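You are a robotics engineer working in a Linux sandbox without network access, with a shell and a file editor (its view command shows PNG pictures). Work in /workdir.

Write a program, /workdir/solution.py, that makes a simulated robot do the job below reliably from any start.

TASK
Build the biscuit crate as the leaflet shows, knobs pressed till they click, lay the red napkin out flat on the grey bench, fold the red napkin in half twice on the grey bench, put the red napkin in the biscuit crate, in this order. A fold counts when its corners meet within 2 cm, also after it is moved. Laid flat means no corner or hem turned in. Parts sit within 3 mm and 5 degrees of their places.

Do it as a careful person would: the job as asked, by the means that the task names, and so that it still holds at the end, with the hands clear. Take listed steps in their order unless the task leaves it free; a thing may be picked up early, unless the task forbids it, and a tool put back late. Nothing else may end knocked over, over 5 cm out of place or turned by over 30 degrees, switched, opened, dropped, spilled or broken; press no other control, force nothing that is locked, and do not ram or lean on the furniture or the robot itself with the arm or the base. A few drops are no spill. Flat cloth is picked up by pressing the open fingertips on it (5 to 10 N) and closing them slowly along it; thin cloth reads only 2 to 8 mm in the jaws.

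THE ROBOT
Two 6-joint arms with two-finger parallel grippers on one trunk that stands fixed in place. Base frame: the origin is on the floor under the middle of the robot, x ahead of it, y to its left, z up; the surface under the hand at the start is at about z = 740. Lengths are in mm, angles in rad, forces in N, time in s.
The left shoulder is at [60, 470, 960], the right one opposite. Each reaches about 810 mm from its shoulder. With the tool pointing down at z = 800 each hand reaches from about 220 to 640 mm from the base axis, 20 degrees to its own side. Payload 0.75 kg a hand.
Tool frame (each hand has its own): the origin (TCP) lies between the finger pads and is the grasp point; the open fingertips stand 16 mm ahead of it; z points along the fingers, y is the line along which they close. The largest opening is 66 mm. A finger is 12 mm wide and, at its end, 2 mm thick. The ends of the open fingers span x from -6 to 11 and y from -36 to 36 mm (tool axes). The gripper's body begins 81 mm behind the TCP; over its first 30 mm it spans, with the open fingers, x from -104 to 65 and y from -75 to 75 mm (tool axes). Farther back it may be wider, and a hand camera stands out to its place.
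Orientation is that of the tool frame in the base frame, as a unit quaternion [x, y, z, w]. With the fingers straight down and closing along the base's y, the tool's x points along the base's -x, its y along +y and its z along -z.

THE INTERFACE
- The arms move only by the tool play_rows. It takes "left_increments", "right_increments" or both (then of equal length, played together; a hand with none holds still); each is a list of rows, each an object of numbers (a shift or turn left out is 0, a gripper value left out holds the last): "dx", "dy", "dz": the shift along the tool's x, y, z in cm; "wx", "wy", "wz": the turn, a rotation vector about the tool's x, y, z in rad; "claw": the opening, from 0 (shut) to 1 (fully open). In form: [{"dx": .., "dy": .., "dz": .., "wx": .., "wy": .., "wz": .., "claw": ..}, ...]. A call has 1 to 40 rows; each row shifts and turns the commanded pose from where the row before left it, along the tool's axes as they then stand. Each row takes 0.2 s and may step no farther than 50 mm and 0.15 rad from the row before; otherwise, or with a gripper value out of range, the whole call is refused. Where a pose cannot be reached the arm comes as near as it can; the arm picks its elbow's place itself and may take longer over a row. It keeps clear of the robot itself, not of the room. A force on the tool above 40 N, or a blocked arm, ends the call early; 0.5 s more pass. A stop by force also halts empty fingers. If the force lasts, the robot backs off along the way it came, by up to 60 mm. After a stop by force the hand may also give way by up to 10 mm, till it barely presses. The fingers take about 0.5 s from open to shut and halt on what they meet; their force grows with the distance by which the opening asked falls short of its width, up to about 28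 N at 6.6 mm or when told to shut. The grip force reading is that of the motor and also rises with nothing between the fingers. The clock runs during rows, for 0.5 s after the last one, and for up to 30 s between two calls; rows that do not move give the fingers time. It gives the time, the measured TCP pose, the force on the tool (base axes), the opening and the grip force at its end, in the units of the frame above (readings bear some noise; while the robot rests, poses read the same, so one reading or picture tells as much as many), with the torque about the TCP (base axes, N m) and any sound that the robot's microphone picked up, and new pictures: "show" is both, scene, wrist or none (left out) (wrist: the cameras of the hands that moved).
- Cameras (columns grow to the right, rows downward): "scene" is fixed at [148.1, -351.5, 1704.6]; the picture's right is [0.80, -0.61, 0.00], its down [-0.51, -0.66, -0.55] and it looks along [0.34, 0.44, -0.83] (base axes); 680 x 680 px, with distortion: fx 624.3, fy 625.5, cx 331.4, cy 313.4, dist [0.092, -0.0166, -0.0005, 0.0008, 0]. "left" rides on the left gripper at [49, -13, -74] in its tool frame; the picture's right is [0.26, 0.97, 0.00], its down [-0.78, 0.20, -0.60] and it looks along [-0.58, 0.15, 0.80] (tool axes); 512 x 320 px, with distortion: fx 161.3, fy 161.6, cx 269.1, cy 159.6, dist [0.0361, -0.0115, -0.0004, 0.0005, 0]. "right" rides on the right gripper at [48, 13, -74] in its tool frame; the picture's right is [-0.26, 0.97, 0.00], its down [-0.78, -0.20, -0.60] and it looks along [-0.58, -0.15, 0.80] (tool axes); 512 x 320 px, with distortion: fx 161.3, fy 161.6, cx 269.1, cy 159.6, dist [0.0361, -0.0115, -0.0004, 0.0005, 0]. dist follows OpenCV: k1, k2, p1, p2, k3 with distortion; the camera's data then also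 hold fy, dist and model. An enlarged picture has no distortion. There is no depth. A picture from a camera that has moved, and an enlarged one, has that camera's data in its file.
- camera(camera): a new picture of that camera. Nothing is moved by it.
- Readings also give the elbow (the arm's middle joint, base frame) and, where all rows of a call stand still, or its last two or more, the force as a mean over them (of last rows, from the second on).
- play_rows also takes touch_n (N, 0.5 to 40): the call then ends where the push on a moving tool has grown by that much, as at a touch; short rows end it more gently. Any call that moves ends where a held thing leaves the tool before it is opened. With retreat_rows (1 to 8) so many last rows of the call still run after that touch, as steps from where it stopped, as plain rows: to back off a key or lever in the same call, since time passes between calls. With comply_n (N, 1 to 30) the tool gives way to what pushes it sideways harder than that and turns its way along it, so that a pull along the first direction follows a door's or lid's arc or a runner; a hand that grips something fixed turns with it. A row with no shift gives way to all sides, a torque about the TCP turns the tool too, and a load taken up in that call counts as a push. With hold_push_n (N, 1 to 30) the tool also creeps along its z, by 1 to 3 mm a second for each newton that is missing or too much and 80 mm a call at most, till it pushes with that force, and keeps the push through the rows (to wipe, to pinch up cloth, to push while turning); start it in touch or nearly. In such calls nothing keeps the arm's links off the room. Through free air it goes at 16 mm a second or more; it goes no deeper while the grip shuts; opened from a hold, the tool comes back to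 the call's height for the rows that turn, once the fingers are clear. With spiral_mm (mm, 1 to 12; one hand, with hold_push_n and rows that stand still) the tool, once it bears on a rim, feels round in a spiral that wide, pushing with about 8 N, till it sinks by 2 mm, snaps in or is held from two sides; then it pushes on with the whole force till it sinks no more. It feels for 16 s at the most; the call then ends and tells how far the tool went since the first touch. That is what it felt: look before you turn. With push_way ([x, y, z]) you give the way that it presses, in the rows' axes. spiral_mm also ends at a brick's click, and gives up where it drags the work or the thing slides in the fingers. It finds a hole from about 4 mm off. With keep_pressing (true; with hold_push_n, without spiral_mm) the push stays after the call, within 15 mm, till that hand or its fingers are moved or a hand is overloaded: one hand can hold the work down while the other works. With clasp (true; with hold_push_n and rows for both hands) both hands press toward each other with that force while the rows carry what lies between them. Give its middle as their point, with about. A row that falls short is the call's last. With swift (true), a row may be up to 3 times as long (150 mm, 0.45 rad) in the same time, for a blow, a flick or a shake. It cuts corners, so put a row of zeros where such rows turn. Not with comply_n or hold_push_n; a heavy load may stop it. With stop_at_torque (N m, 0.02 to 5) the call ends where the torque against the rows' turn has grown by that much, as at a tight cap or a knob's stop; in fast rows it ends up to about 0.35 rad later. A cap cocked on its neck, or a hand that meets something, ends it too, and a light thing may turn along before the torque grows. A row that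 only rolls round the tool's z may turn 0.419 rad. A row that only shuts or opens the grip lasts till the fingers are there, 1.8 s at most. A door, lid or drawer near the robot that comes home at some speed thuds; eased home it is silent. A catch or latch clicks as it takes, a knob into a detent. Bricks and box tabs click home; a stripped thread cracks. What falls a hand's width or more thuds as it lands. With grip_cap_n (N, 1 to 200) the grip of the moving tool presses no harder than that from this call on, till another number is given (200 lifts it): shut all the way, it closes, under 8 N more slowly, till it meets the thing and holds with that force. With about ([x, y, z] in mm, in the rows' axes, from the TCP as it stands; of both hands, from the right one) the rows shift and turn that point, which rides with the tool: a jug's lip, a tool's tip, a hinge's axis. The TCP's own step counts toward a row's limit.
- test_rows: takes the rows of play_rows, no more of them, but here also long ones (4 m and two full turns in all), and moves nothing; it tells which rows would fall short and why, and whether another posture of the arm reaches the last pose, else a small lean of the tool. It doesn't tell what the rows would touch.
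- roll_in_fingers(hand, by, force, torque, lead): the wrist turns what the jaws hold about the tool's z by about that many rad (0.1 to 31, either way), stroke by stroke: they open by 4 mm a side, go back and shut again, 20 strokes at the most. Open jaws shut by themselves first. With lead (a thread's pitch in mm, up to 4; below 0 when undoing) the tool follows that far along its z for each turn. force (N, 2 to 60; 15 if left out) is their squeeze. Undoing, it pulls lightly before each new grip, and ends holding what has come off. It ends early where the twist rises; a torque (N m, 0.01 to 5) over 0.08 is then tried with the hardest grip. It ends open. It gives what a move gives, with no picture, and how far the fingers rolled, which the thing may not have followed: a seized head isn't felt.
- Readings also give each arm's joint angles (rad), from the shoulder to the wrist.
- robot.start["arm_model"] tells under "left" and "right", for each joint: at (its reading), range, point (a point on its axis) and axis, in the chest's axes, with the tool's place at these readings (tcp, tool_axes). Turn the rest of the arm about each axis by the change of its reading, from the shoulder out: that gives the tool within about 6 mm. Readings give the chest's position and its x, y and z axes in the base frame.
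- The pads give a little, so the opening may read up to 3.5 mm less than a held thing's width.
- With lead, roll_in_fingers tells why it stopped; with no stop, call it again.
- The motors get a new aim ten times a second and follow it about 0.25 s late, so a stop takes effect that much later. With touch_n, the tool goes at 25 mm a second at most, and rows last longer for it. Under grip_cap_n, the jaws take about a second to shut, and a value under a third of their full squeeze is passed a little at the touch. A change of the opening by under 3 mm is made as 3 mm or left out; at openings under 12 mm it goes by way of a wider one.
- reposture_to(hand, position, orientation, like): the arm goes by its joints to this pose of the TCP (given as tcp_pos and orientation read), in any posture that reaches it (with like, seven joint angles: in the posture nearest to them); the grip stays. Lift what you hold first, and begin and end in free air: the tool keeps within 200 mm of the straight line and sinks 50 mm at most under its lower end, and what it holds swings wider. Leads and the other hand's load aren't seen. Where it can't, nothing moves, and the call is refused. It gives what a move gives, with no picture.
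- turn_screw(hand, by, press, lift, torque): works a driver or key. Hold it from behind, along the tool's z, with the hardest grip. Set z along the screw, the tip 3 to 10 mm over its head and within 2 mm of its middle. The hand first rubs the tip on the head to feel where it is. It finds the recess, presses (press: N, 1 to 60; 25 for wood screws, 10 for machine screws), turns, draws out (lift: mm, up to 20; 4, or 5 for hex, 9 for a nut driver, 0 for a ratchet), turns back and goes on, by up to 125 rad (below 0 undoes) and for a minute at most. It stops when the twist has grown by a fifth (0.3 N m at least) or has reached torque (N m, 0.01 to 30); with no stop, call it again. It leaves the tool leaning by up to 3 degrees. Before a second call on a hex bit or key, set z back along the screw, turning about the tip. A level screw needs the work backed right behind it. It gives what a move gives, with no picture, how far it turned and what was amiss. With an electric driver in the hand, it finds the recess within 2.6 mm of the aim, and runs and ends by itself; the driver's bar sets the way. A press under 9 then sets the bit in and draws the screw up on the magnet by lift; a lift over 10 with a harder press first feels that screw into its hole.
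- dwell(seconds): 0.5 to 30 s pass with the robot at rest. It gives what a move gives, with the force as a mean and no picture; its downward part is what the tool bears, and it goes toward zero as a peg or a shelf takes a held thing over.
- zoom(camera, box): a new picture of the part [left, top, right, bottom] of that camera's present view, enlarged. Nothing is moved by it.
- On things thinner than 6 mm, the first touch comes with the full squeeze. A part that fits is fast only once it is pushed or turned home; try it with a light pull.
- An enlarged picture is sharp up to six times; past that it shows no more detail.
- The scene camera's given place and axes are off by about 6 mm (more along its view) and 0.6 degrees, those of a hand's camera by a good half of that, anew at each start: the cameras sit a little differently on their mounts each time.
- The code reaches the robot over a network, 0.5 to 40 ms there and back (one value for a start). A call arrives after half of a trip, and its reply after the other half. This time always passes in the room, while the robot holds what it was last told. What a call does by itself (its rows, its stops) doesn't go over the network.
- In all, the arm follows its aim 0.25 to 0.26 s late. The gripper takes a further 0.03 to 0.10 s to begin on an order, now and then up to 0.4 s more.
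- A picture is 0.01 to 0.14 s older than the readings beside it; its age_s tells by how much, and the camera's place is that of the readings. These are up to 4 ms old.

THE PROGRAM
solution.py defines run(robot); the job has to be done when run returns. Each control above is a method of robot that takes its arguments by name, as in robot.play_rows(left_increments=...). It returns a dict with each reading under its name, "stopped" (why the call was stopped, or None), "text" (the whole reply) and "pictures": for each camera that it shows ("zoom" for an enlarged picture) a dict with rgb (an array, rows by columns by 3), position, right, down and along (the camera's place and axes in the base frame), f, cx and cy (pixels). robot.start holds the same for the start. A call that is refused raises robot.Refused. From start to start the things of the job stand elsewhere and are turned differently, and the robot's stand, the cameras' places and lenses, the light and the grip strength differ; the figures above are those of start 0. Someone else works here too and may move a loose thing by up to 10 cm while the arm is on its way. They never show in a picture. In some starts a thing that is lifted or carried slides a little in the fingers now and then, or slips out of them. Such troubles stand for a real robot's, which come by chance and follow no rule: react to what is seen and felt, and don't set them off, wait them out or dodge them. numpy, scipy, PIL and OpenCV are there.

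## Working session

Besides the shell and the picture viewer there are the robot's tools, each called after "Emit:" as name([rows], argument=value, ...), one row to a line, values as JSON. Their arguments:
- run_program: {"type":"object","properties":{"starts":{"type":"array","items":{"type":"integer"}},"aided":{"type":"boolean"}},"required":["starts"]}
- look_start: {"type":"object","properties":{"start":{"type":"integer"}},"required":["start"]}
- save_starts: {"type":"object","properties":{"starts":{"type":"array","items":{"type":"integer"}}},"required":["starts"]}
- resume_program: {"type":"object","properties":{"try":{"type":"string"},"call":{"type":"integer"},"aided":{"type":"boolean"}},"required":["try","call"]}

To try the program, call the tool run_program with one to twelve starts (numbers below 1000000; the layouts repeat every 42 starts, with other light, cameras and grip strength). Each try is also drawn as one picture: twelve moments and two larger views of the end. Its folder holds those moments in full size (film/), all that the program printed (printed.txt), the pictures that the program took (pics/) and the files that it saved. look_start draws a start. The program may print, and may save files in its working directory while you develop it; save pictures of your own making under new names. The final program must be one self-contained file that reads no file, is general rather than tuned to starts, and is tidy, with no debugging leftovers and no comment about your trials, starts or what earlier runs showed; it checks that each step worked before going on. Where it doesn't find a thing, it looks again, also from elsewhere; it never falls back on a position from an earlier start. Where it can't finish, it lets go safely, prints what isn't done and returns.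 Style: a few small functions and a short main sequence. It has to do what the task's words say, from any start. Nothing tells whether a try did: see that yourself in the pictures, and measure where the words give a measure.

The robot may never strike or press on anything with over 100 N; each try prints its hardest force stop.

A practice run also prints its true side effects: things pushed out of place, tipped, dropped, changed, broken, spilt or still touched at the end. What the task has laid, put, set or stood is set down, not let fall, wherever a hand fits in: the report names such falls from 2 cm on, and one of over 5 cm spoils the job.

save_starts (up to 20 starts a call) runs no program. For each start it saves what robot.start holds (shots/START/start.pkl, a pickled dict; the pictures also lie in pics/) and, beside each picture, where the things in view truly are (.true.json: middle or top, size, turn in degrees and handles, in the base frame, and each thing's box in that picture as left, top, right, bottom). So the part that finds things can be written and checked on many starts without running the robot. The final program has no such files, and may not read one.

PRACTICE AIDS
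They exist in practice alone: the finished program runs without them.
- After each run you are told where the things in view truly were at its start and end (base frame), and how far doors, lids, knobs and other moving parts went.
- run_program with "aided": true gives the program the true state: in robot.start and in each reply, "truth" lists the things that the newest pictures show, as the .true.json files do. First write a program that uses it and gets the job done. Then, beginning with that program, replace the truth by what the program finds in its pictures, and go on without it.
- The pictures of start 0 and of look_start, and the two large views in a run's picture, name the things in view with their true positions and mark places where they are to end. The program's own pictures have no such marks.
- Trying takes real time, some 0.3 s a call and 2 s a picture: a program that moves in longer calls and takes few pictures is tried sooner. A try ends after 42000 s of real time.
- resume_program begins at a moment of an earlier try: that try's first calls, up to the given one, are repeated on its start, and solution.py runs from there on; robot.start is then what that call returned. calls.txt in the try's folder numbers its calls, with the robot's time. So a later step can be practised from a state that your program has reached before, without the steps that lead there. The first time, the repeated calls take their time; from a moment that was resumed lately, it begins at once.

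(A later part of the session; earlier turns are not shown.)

View /workdir/tmp/m.jpg

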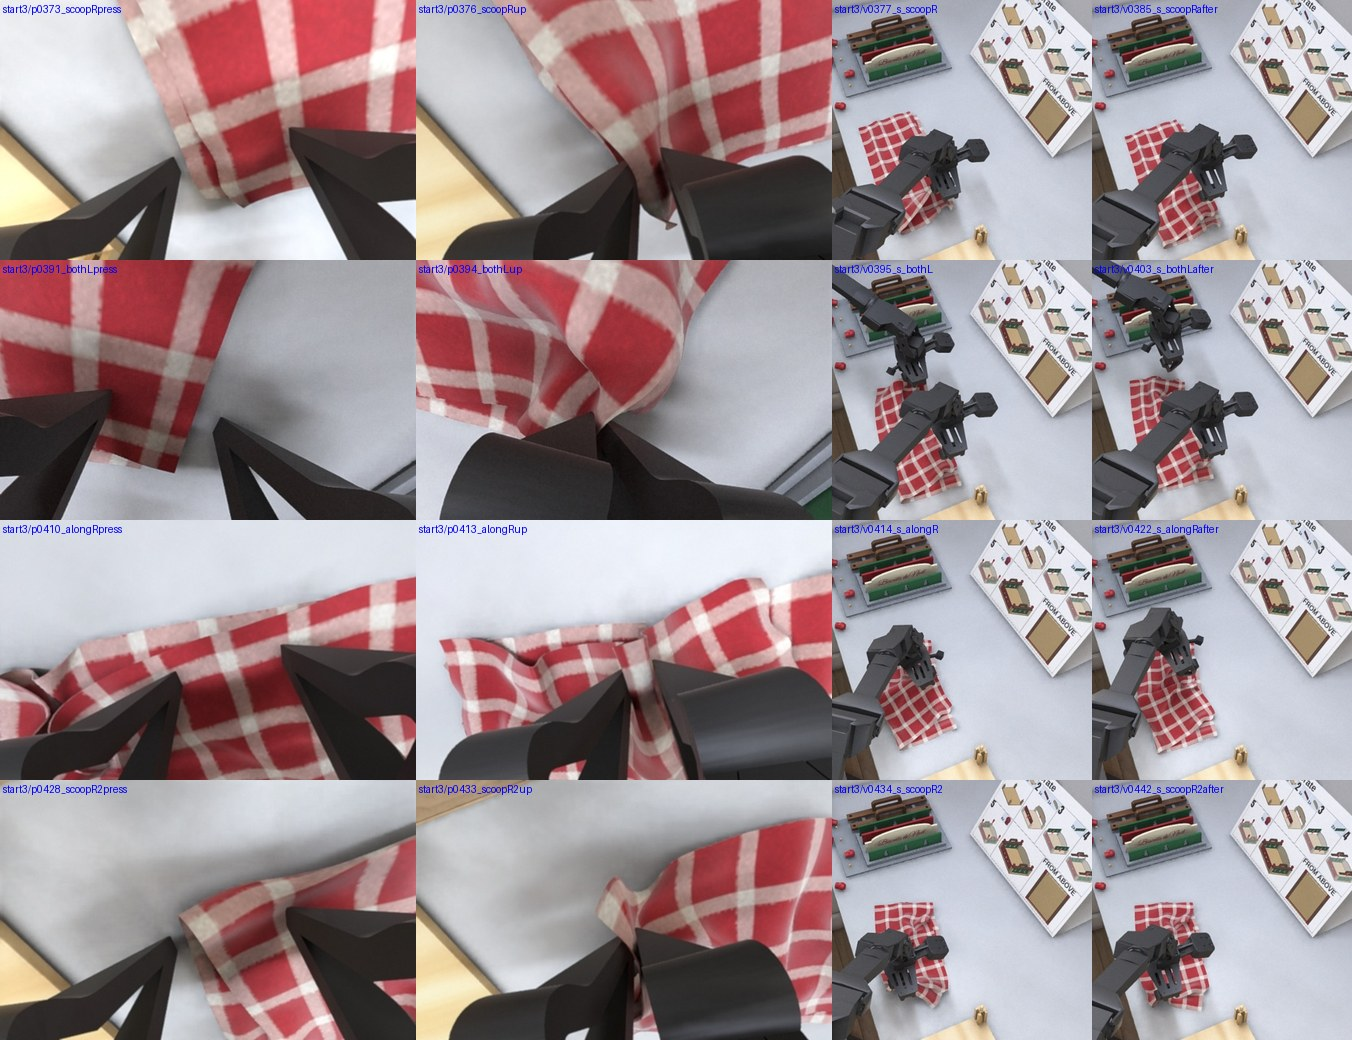

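```bash
cd /workdir; ls; wc -l lib/*.py exp/cl.py; cat mk.sh; cat lib/a_geom.py lib/c_eye.py
```

```text
exp
exp0.py
lib
lib_v1
lib_v2
lib_v3
load.py
mk.sh
montage.py
pics
runs
shots
show.py
solution.py
start0
t1.py
t10.py
t11.py
t12.py
t13.py
t14.py
t15.py
t16.py
t2.py
t3.py
t4.py
t5.py
t6.py
t7.py
t8.py
t9.py
tmp
   80 lib/a_geom.py
   38 lib/base0.py
   83 lib/c_eye.py
   65 lib/d_shape.py
   86 lib/dev.py
  178 lib/e_fit.py
   35 lib/f_parts.py
  234 lib/g_arm.py
   76 lib/h_cell.py
   28 lib/i_find.py
  209 lib/j_crate.py
  298 lib/k_knobs.py
  148 lib/l_cloth.py
  241 exp/cl.py
 1799 total
#!/bin/bash
# usage: mk.sh exp-file
cd /workdir; cat lib/[a-z]_*.py lib/dev.py "$@" > solution.py; python3 -c "import ast;ast.parse(open('solution.py').read())"
import itertools

import cv2
import numpy as np
from scipy import ndimage
from scipy.linalg import block_diag
from scipy.optimize import least_squares
from scipy.spatial import ConvexHull
from scipy.spatial.transform import Rotation

BENCH = 740.0          # height of the bench top
TIP = 16.0             # the fingertips stand this far ahead of the TCP
OPENING = 66.0
X, Y, Z = np.eye(3)


class Failed(Exception):
    """A step did not work."""


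# ---------------------------------------------------------------- geometry

def unit(v):
    v = np.asarray(v, float)
    return v / (np.linalg.norm(v, axis=-1, keepdims=True) + 1e-12)


def rotation(vector):
    return cv2.Rodrigues(np.asarray(vector, float))[0]


def turn(axis, degrees):
    return rotation(unit(axis) * np.radians(degrees))


def frame(p=(0, 0, 0), R=None):
    T = np.eye(4)
    T[:3, 3] = p
    if R is not None:
        T[:3, :3] = R
    return T


def inv(T):
    return frame(-T[:3, :3].T @ T[:3, 3], T[:3, :3].T)


def apply(T, points):
    return np.asarray(points, float) @ T[:3, :3].T + T[:3, 3]


def shifted(T, by):
    return frame(T[:3, 3] + by, T[:3, :3])


def nudged(T, step):
    """T shifted by step[:3] and turned about its own origin by step[3:], both in base axes."""
    return frame(T[:3, 3] + step[:3], rotation(step[3:]) @ T[:3, :3])


def gap(A, B):
    """The step with which nudged() takes A to B."""
    return np.r_[B[:3, 3] - A[:3, 3], Rotation.from_matrix(B[:3, :3] @ A[:3, :3].T).as_rotvec()]


def heading(v):
    return float(np.degrees(np.arctan2(v[1], v[0])))


def wrap(degrees, period=360.0):
    return (degrees + period / 2) % period - period / 2


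def level(degrees):
    return turn(Z, degrees)[:, 0]


def pointing_down(yaw=0.0, lean=0.0, toward=0.0):
    """Tool axes with the fingers down, turned by yaw, then leaning so that they point toward a heading."""
    return turn(np.cross(level(toward), Z), lean) @ turn(Z, yaw) @ np.diag([-1.0, 1.0, -1.0])


# ---------------------------------------------------------------- cameras

def ramp(values, low, high):
    return np.clip((values - low) / (high - low), 0, 1)


class Picture:
    """A picture and the pose of its camera (eye: x to the right, y down, z along the view)."""

    def __init__(self, data, white=(1.0, 1.0, 1.0)):
        self.rgb, self.white = np.asarray(data["rgb"]), white
        self.f, self.centre = float(data["f"]), np.array([data["cx"], data["cy"]], float)
        axes = np.column_stack([data["right"], data["down"], data["along"]])
        self.eye = frame(data["position"], Rotation.from_matrix(axes).as_matrix())
        self.size = np.array(self.rgb.shape[1::-1])
        self.smooth = cv2.GaussianBlur(self.rgb.astype(np.float32), (0, 0), 0.8)
        logs = np.log(self.smooth / np.float32(white) + 4)
        self.redness, self.warmth = logs[..., 0] - logs[..., 1], logs[..., 0] - logs[..., 2]
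        self.known = {}

    def likeness(self, colour):
        """For each pixel, from 0 to 1, how much it looks like a part of this colour."""
        if colour not in self.known:
            red, warm, light = self.redness, self.warmth, self.smooth.max(2)
            self.known[colour] = {
                "red": lambda: ramp(red, 0.35, 0.6) * ramp(warm - red, 0.35, 0.2),
                "pink": lambda: ramp(red, 0.06, 0.14) * ramp(warm - red, 0.3, 0.2),
                "green": lambda: ramp(-red, 0.12, 0.3),
                "wood": lambda: ramp(warm, 0.12, 0.28) * ramp(red, 0.45, 0.33) * ramp(red, -0.05, 0.0),
                "cream": lambda: ramp(warm, 0.04, 0.12) * ramp(warm, 0.5, 0.32) * ramp(red, 0.17, 0.09) * ramp(red, -0.1, -0.04),
                "brown": lambda: ramp(red, 0.17, 0.28) * ramp(red, 0.75, 0.6) * ramp(warm - red, 0.03, 0.1),
                "robot": lambda: ramp(light, 70, 45) * ramp(np.abs(warm) + np.abs(red), 0.3, 0.15),
            }[colour]().astype(np.float32)
        return self.known[colour]

    def project(self, points, eye):
        local = apply(inv(eye), points)
        return self.centre + self.f * local[..., :2] / np.maximum(local[..., 2:], 1.0)

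    def rays(self, pixels, eye):
        flat = (np.asarray(pixels, float) - self.centre) / self.f
        return unit(np.concatenate([flat, np.ones_like(flat[..., :1])], -1)) @ eye[:3, :3].T

    def on_level(self, pixels, eye, height):
        """Where the rays through the pixels meet a level plane."""
        rays = self.rays(pixels, eye)
        return eye[:3, 3] + rays * ((height - eye[2, 3]) / np.minimum(rays[..., 2:], -1e-3))

    def bench_colour(self):
        """The colour cast, taken from the grey bench."""
        grid = np.mgrid[:self.size[0]:4, :self.size[1]:4].reshape(2, -1).T
        spots, at = self.on_level(grid, self.eye, BENCH), (grid[:, 1], grid[:, 0])
        grey = (np.abs(self.redness[at]) < 0.15) & (np.abs(self.warmth[at] - 0.05) < 0.25) & (self.smooth[at].min(1) > 75)
        on_bench = grey & np.all(np.abs(spots[:, :2] - [620, 50]) < [330, 520], axis=1)
        colours = self.smooth[at][on_bench if on_bench.sum() > 100 else grey]
        return np.median(colours / colours[:, 1:2], axis=0)


class Camera:
    """One of the three cameras; it takes enlarged pictures, which have no distortion."""

    def __init__(self, robot, name):
        data = robot.start["pictures"][name]
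        self.robot, self.name, self.dist = robot, name, data.get("dist", [0, 0])
        self.first = Picture(data)
        self.white = self.first.bench_colour()

    def shoot(self, box=None):
        box = (0, 0, *self.first.size) if box is None else box
        return Picture(self.robot.zoom(camera=self.name, box=[int(v) for v in box])["pictures"]["zoom"], self.white)

    def box_round(self, points, eye, margin=0.15):
        """The box in the camera's view, of the view's own shape, that holds the points."""
        local, size = apply(inv(eye), points), self.first.size
        flat = local[:, :2] / np.maximum(local[:, 2:], 1.0)
        r2 = np.minimum((flat ** 2).sum(1, keepdims=True), 4)
        pixels = self.first.centre + self.first.f * flat * (1 + self.dist[0] * r2 + self.dist[1] * r2 ** 2)
        pixels = np.clip(pixels, 0, size)
        half = np.clip((np.ptp(pixels, axis=0) / size).max() * (1 + 2 * margin), 1 / 6.5, 1) * size / 2
        middle = np.clip((pixels.min(0) + pixels.max(0)) / 2, half, size - half)
        return np.r_[middle - half, middle + half].round()
```

```bash
cd /workdir; cat lib/g_arm.py lib/h_cell.py
```

```text
# ---------------------------------------------------------------- arms

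UPPER, FOREARM, HAND, ELBOW_OFFSET = 305.85, 300.0, 199.8, 0.196
FLANGE = np.array([[0.0, 0, 1], [0, 1, 0], [-1, 0, 0]])
LIMITS = np.array([[-2.9, 2.9], [-1.7, 1.19], [0.5, 2.9], [-2.9, 2.9], [-1.65, 2.05], [-2.9, 2.9]])
EASY = np.array([0, 0, 0, 0, 1.0, 0])
STIFFNESS = np.array([200, 200, 200, 60, 60, 60]) * 1e3      # N mm / rad
HAND_BOXES = (((-26, 26), (-79, 79), (-98, -70)), ((20, 69), (-35, 35), (-95, -64)),      # the hand's body in tool axes, with a margin
              ((-122, -22), (-28, 28), (-140, -88)), ((-45, 45), (-45, 45), (-250, -98)))
HAND_CORNERS = np.vstack([block(*box) for box in HAND_BOXES])


def links(q):
    """Elbow, wrist and tool pose at the joint angles q, from the shoulder."""
    waist = rotation(q[0] * Z)
    fore = waist @ rotation((q[1] + q[2] - np.pi / 2) * Y) @ rotation(q[3] * X)
    R = fore @ rotation(q[4] * Y) @ rotation(q[5] * X) @ FLANGE
    elbow = UPPER * waist @ [np.sin(q[1] + ELBOW_OFFSET), 0, np.cos(q[1] + ELBOW_OFFSET)]
    wrist = elbow + FOREARM * fore[:, 0]
    return elbow, wrist, frame(wrist + HAND * R[:, 2], R)


def angles(T, near):
    """Joint angles for a tool pose (from the shoulder), the wrist's as near as can be to `near`."""
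    w = T[:3, 3] - HAND * T[:3, 2]
    span = np.linalg.norm(w)
    bend = np.arccos(np.clip((span ** 2 - UPPER ** 2 - FOREARM ** 2) / (2 * UPPER * FOREARM), -1, 1))
    q = [np.arctan2(w[1], w[0]),
         np.arccos(w[2] / span) - np.arctan2(FOREARM * np.sin(bend), UPPER + FOREARM * np.cos(bend)) - ELBOW_OFFSET,
         bend + ELBOW_OFFSET]
    rest = (rotation(q[0] * Z) @ rotation((q[1] + q[2] - np.pi / 2) * Y)).T @ T[:3, :3] @ FLANGE.T
    a, b, c = np.arctan2(rest[1, 0], -rest[2, 0]), np.arccos(np.clip(rest[0, 0], -1, 1)), np.arctan2(rest[0, 1], rest[0, 2])
    wrists = [near[3:] + wrap(np.array(v) - near[3:], 2 * np.pi) for v in ((a, b, c), (a + np.pi, -b, c + np.pi))]
    return np.r_[q, min(wrists, key=lambda v: np.abs(v - near[3:]) @ [1, 1, 0.3])]


def lags(q):
    """How far friction and weight hold each joint back while its reading rises, and while it falls."""
    lifting = 0.65 + 0.004 * np.hypot(*links(q)[1][:2])
    return np.radians([[-0.12, 0.25, 0.0, -0.15, -0.25, -0.15], [0.12, lifting, 0.7, 0.15, 0.25, 0.15]])


def line(start, *stops, step=25.0):
    """Poses along straight lines from the start through the stops."""
    path = [start]
    for T in stops:
        A, d = path[-1], gap(path[-1], T)
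        n = int(np.ceil(max(np.linalg.norm(d[:3]) / step, np.linalg.norm(d[3:]) / min(0.1, step / 150), 0.5)))
        path += [nudged(A, d * (i + 1) / n) for i in range(n)]
    return path[1:]


class Arm:
    """One arm. pose is where the tool truly is, goal where it was last sent, aim what the motors were told for that."""

    def __init__(self, robot, side):
        self.robot, self.side, self.camera = robot, side, Camera(robot, side)
        self.signs = np.array([-1, 1, 1, -1, 1, -1]) if side == "left" else np.ones(6)
        self.shoulder = np.add(robot.start["chest position"], robot.start["arm_model"][side]["point"][1])
        self.errors = np.zeros(15)       # of the joints' zeros, of the shoulder's place, and of the camera's mount
        self.sightings, self.clicks = [], 0
        self.read(robot.start)
        self.goal, self.q, self.aim, self.way = self.pose, self.joints, self.told(self.joints), np.ones(6)
        self.at, self.trim = self.joints, np.zeros(6)
        self.wall = 618.0                # the room's left wall lies beyond this
        self.mount = inv(self.aim) @ self.camera.first.eye

    def read(self, reply):
        get = lambda name: np.array(reply[f"{self.side}_{name}"], float)
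        told = frame(get("tcp_pos") - self.shoulder, Rotation.from_quat(get("orientation")).as_matrix())
        self.joints = angles(told, np.delete(get("joint angles"), 2) * self.signs)
        self.width, self.force = float(get("width")), get("wrist_force")
        self.stopped = reply["stopped"]
        self.clicks += any(line.startswith("heard") and ("snap" in line or "click" in line) for line in reply["text"].splitlines())
        self.torque = get("torque")

    @property
    def pose(self):
        return self.forward(self.joints, self.errors)

    def told(self, q):
        return shifted(links(q)[2], self.shoulder)

    def forward(self, q, errors):
        return shifted(links(q + errors[:6])[2], self.shoulder + errors[6:9])

    def posture(self, T, near=EASY):
        """The joint readings at which the tool truly is at T; None where it is out of reach."""
        q = angles(shifted(T, -self.shoulder - self.errors[6:9]), near) - self.errors[:6]
        clear = (HAND_CORNERS @ T[1, :3]).max() + T[1, 3] < self.wall
        return q if clear and np.all(q > LIMITS[:, 0]) and np.all(q < LIMITS[:, 1]) else None

    def postures(self, path, q):
        """The joint readings along a path that begins next to q; None where the arm cannot follow it."""
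        found = [q]
        for T in path:
            found.append(self.posture(T, found[-1]))
            if found[-1] is None or np.abs(found[-1] - found[-2]).max() > 0.6:
                return None
        return found[1:]

    # the camera on the hand

    def joints_of(self, picture):
        return angles(shifted(picture.eye @ inv(self.mount), -self.shoulder), self.joints)

    def eye(self, q, errors=None):
        errors = self.errors if errors is None else errors
        return self.forward(q, errors) @ nudged(self.mount, errors[9:])

    def learn(self, q, eye):
        """Takes in where the camera was found to be at these joint readings, and works out the arm's errors anew."""
        noise = eye.doubt + np.diag(np.repeat([0.3, 0.001], 3)) ** 2
        self.sightings.append((q, eye.T, np.linalg.cholesky(np.linalg.inv(noise)).T))
        usual = np.r_[np.radians([1, 0.7, 0.7, 3, 3, 3]), 5, 5, 3, 4, 4, 4, np.radians([0.35] * 3)]
        misses = lambda x: np.concatenate([x] + [w @ gap(self.eye(q, x * usual), T) for q, T, w in self.sightings])
        self.errors = least_squares(misses, self.errors / usual, loss="soft_l1", f_scale=3).x * usual

    # moving

    def aim_for(self, q, lead=True):
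        """What to tell the motors for these readings."""
        if lead:
            moves = np.abs(q - self.at) > 0.0015
            self.way, self.at = np.where(moves, np.sign(q - self.at), self.way), np.where(moves, q, self.at)
        self.q = q
        return self.told(q - np.where(self.way > 0, *lags(q)) + self.trim)

    def aims(self, path, lead):
        postures = self.postures(path, self.q)
        if postures is None:
            raise Failed(f"the {self.side} arm cannot reach {path[-1][:3, 3].round()}")
        return [self.aim] + [self.aim_for(q, lead) for q in postures]

    def took(self, reply, path, aims, exact):
        """Notes a reply. After a stop, or a push that the robot made by itself, the aim is about where the tool is."""
        self.read(reply)
        self.goal, self.aim = path[-1], aims[-1]
        if self.stopped or not exact:
            self.goal, self.q, self.aim, self.trim = self.pose, self.joints, self.told(self.joints - lags(self.joints).mean(0)), np.zeros(6)
        self.at = np.where(np.abs(self.joints - self.at) > 0.009, self.joints, self.at)

    def play(self, path, width=None, lead=True, **options):
        return play({self: path}, width, lead, **options)

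    def move(self, *stops, step=25.0, rest=0, **options):
        path = line(self.goal, *stops, step=step)
        return self.play(path + path[-1:] * rest, **options)

    def grip(self, width, rows=3, **options):
        self.play([self.goal] * rows, width, **options)

    def settle(self):
        """Reads the arm anew, and from now on allows for what its joints have fallen short by."""
        self.read(self.robot.dwell(seconds=0.5))
        self.trim += 0.5 * np.clip(self.q - self.joints, -0.008, 0.008)

    def relax(self, rows=2):
        """Stops pushing on whatever the tool touches."""
        self.play(line(self.goal, self.pose, step=6) + [self.pose] * rows, lead=False)

    def leaning(self, force):
        """The aim at which the tool, which rests on something, pushes on it with this force."""
        slopes = np.array([gap(links(self.q)[2], links(self.q + 1e-4 * d)[2])[:3] / 1e-4 for d in np.eye(6)])
        self.trim = slopes @ force / STIFFNESS
        return self.aim_for(self.q, False)

    def lean_on(self, force):
        aims = [self.aim] + line(self.aim, self.leaning(force), step=2.5)
        return send({self: [self.goal]}, {self: aims + aims[-1:]})

    def rise(self, height, **options):
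        self.move(shifted(self.goal, max(height - self.goal[2, 3], 0) * Z), **options)

    def off_wall(self, T, q):
        """A pose next to T with room for the hand to turn, and its posture; None if T has that room."""
        short = max(T[1, 3], (T[:3, 3] - HAND * T[:3, 2])[1]) + 135 - self.wall
        postures = self.postures(line(T, shifted(T, -short * Y)), q) if short > 0 else None
        return postures and (shifted(T, -short * Y), postures[-1])

    def swing(self, T, q=None):
        """Goes to T by the joints, through free air."""
        q = self.posture(T) if q is None else q
        if q is None:
            raise Failed(f"the {self.side} arm cannot reach {T[:3, 3].round()}")
        leaving, coming = self.off_wall(self.goal, self.q), self.off_wall(T, q)
        if leaving:
            self.move(leaving[0])
        self.reposture(*(coming or (T, q)))
        if coming:
            self.move(T)

    def reposture(self, T, q, splits=2):
        """One move by the joints, or several where the robot finds no way at once."""
        self.trim = np.zeros(6)
        aim = self.aim_for(q)
        try:
            self.took(self.robot.reposture_to(
                hand=self.side, position=aim[:3, 3].tolist(), orientation=Rotation.from_matrix(aim[:3, :3]).as_quat().tolist(),
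                like=np.insert(q * self.signs, 2, 0).tolist()), [T], [aim], True)
        except self.robot.Refused:
            log('   REFUSED swing', self.side, self.joints, q)
            if not splits:
                raise Failed(f"the {self.side} arm finds no way to {T[:3, 3].round()}")
            self.at, middle = self.joints, (self.joints + q) / 2 - [0, 0.12, 0, 0, 0, 0]
            self.reposture(self.forward(middle, self.errors), middle, splits - 1)
            self.reposture(T, q, splits - 1)


def play(paths, width=None, lead=True, **options):
    """Plays a path for one arm, or equally long ones for both. True if it ran to its end."""
    return send(paths, {arm: arm.aims(path, lead) for arm, path in paths.items()}, width, **options)


def send(paths, aims, width=None, **options):
    count = len(next(iter(aims.values()))) - 1
    rows = {arm: [] for arm in paths}
    for i, opening in enumerate(np.broadcast_to(width, count)):
        steps = {arm: gap(poses[i], poses[i + 1]) for arm, poses in aims.items()}
        parts = int(max(max(np.linalg.norm(d[:3]) / 48, np.linalg.norm(d[3:]) / 0.145) for d in steps.values())) + 1
        for (arm, d), k in itertools.product(steps.items(), range(parts)):
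            axes = nudged(aims[arm][i], d * k / parts)[:3, :3]
            row = dict(zip(("dx", "dy", "dz", "wx", "wy", "wz"), (np.r_[d[:3] @ axes / 10, d[3:] @ axes] / parts).tolist()))
            rows[arm].append(row if opening is None else dict(row, claw=float(opening) / OPENING))
    first = next(iter(paths))
    for i in range(0, len(rows[first]), 40):
        reply = first.robot.play_rows(**{arm.side + "_increments": rows[arm][i:i + 40] for arm in paths}, **options)
        if reply["stopped"]:
            break
    for arm, path in paths.items():
        arm.took(reply, path, aims[arm], "hold_push_n" not in options)
    return not reply["stopped"]


# ---------------------------------------------------------------- looking

CLOSE = (3, 1.5, 0.8, 0.6)               # how far (mm) the rounds of a fit look for an edge
NEAR = (8, 5) + CLOSE
FAR = (30, 20, 12) + NEAR


class Cell:
    """The robot, and what is known of the things on the bench."""

    def __init__(self, robot):
        self.robot = robot
        self.arms = self.left, self.right = Arm(robot, "left"), Arm(robot, "right")
        self.scene = Camera(robot, "scene")
        self.scene_eye = self.scene.first.eye
        self.things, self.base, self.rack = [], None, None
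        self.watcher = self.right        # the arm whose camera is on the crate
        self.built = {}                  # the parts on the base, each with its place in the base's frame

    def place_crate(self, T):
        self.base.T = T
        for part, place in self.built.items():
            part.T = T @ place

    def views(self, regions, arms=(), scene=True, trust=1.0):
        """Enlarged pictures of each region (a set of points), each with a Guess of its camera."""
        views = []
        if scene:
            eye = Guess(self.scene_eye, None, 0.3 * trust, 0.02 * trust)
            views += [(self.scene.shoot(self.scene.box_round(points, eye.T)), eye) for points in regions]
        for arm in arms:
            pictures = [arm.camera.shoot(arm.camera.box_round(points, arm.eye(arm.joints))) for points in regions]
            eye = Guess(arm.eye(arm.joints_of(pictures[len(pictures) // 2])), None, trust, 0.15 * trust)
            views += [(picture, eye) for picture in pictures]
        return views

    def fit(self, views, things, reaches=NEAR):
        fit(views, things, [t for t in self.things if t not in things], reaches)


def aimed(arm, target, distance, bearing, elevation, roll=0.0):
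    """The tool pose from which the hand's camera sees the target clear of the fingers."""
    sight = -(np.cos(np.radians(elevation)) * level(bearing) + np.sin(np.radians(elevation)) * Z)
    right = unit(np.cross(Z, sight))
    axes = np.column_stack([right, np.cross(sight, right), sight]) @ turn(Z, roll) @ turn(X, -25)
    return frame(target - distance * sight, axes) @ inv(arm.mount)


def park(arm):
    arm.swing(frame([250, 470 if arm.side == "left" else -450, 1020], pointing_down()))


def calibrate(cell, arm, base):
    """Finds the errors of an arm's readings by looking at the crate's base from several sides."""
    side = 1 if arm.side == "left" else -1
    for distance, turned, elevation, roll in ((300, 0, 55, 0), (260, 35, 65, 50), (300, -30, 45, -40), (240, 20, 80, -50),
                                              (360, 30, 40, 10), (260, -15, 60, 60), (330, 0, 70, 0)):
        target = base.T[:3, 3] + 30 * Z
        T = aimed(arm, target, distance, heading(arm.shoulder - target) + side * turned, elevation, side * roll)
        if arm.posture(T) is None:
            continue
        arm.swing(T)
        arm.grip(OPENING, 1)
        base.expect(base.T)
        picture = arm.camera.shoot()
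        eye = Guess(arm.eye(arm.joints_of(picture)), None, 10, 4)
        cell.fit([(picture, eye)], [base], (30,) + FAR)
        pictures = [arm.camera.shoot(arm.camera.box_round(apply(base.T, block(xs, ys, [0, 80])), eye.T, 0))
                    for xs in ((-140, -40), (40, 140)) for ys in ((-140, -40), (40, 140))]
        cell.fit([(picture, eye) for picture in pictures], [base], CLOSE)
        log('cal', arm.side, base.matched, base.seen, gap(eye.prior, eye.T)[:3], np.degrees(gap(eye.prior, eye.T)[3:]))
        if base.share > 0.45:
            arm.learn(arm.joints_of(pictures[2]), eye)
    log('errors', np.degrees(arm.errors[:6]), arm.errors[6:12])
```

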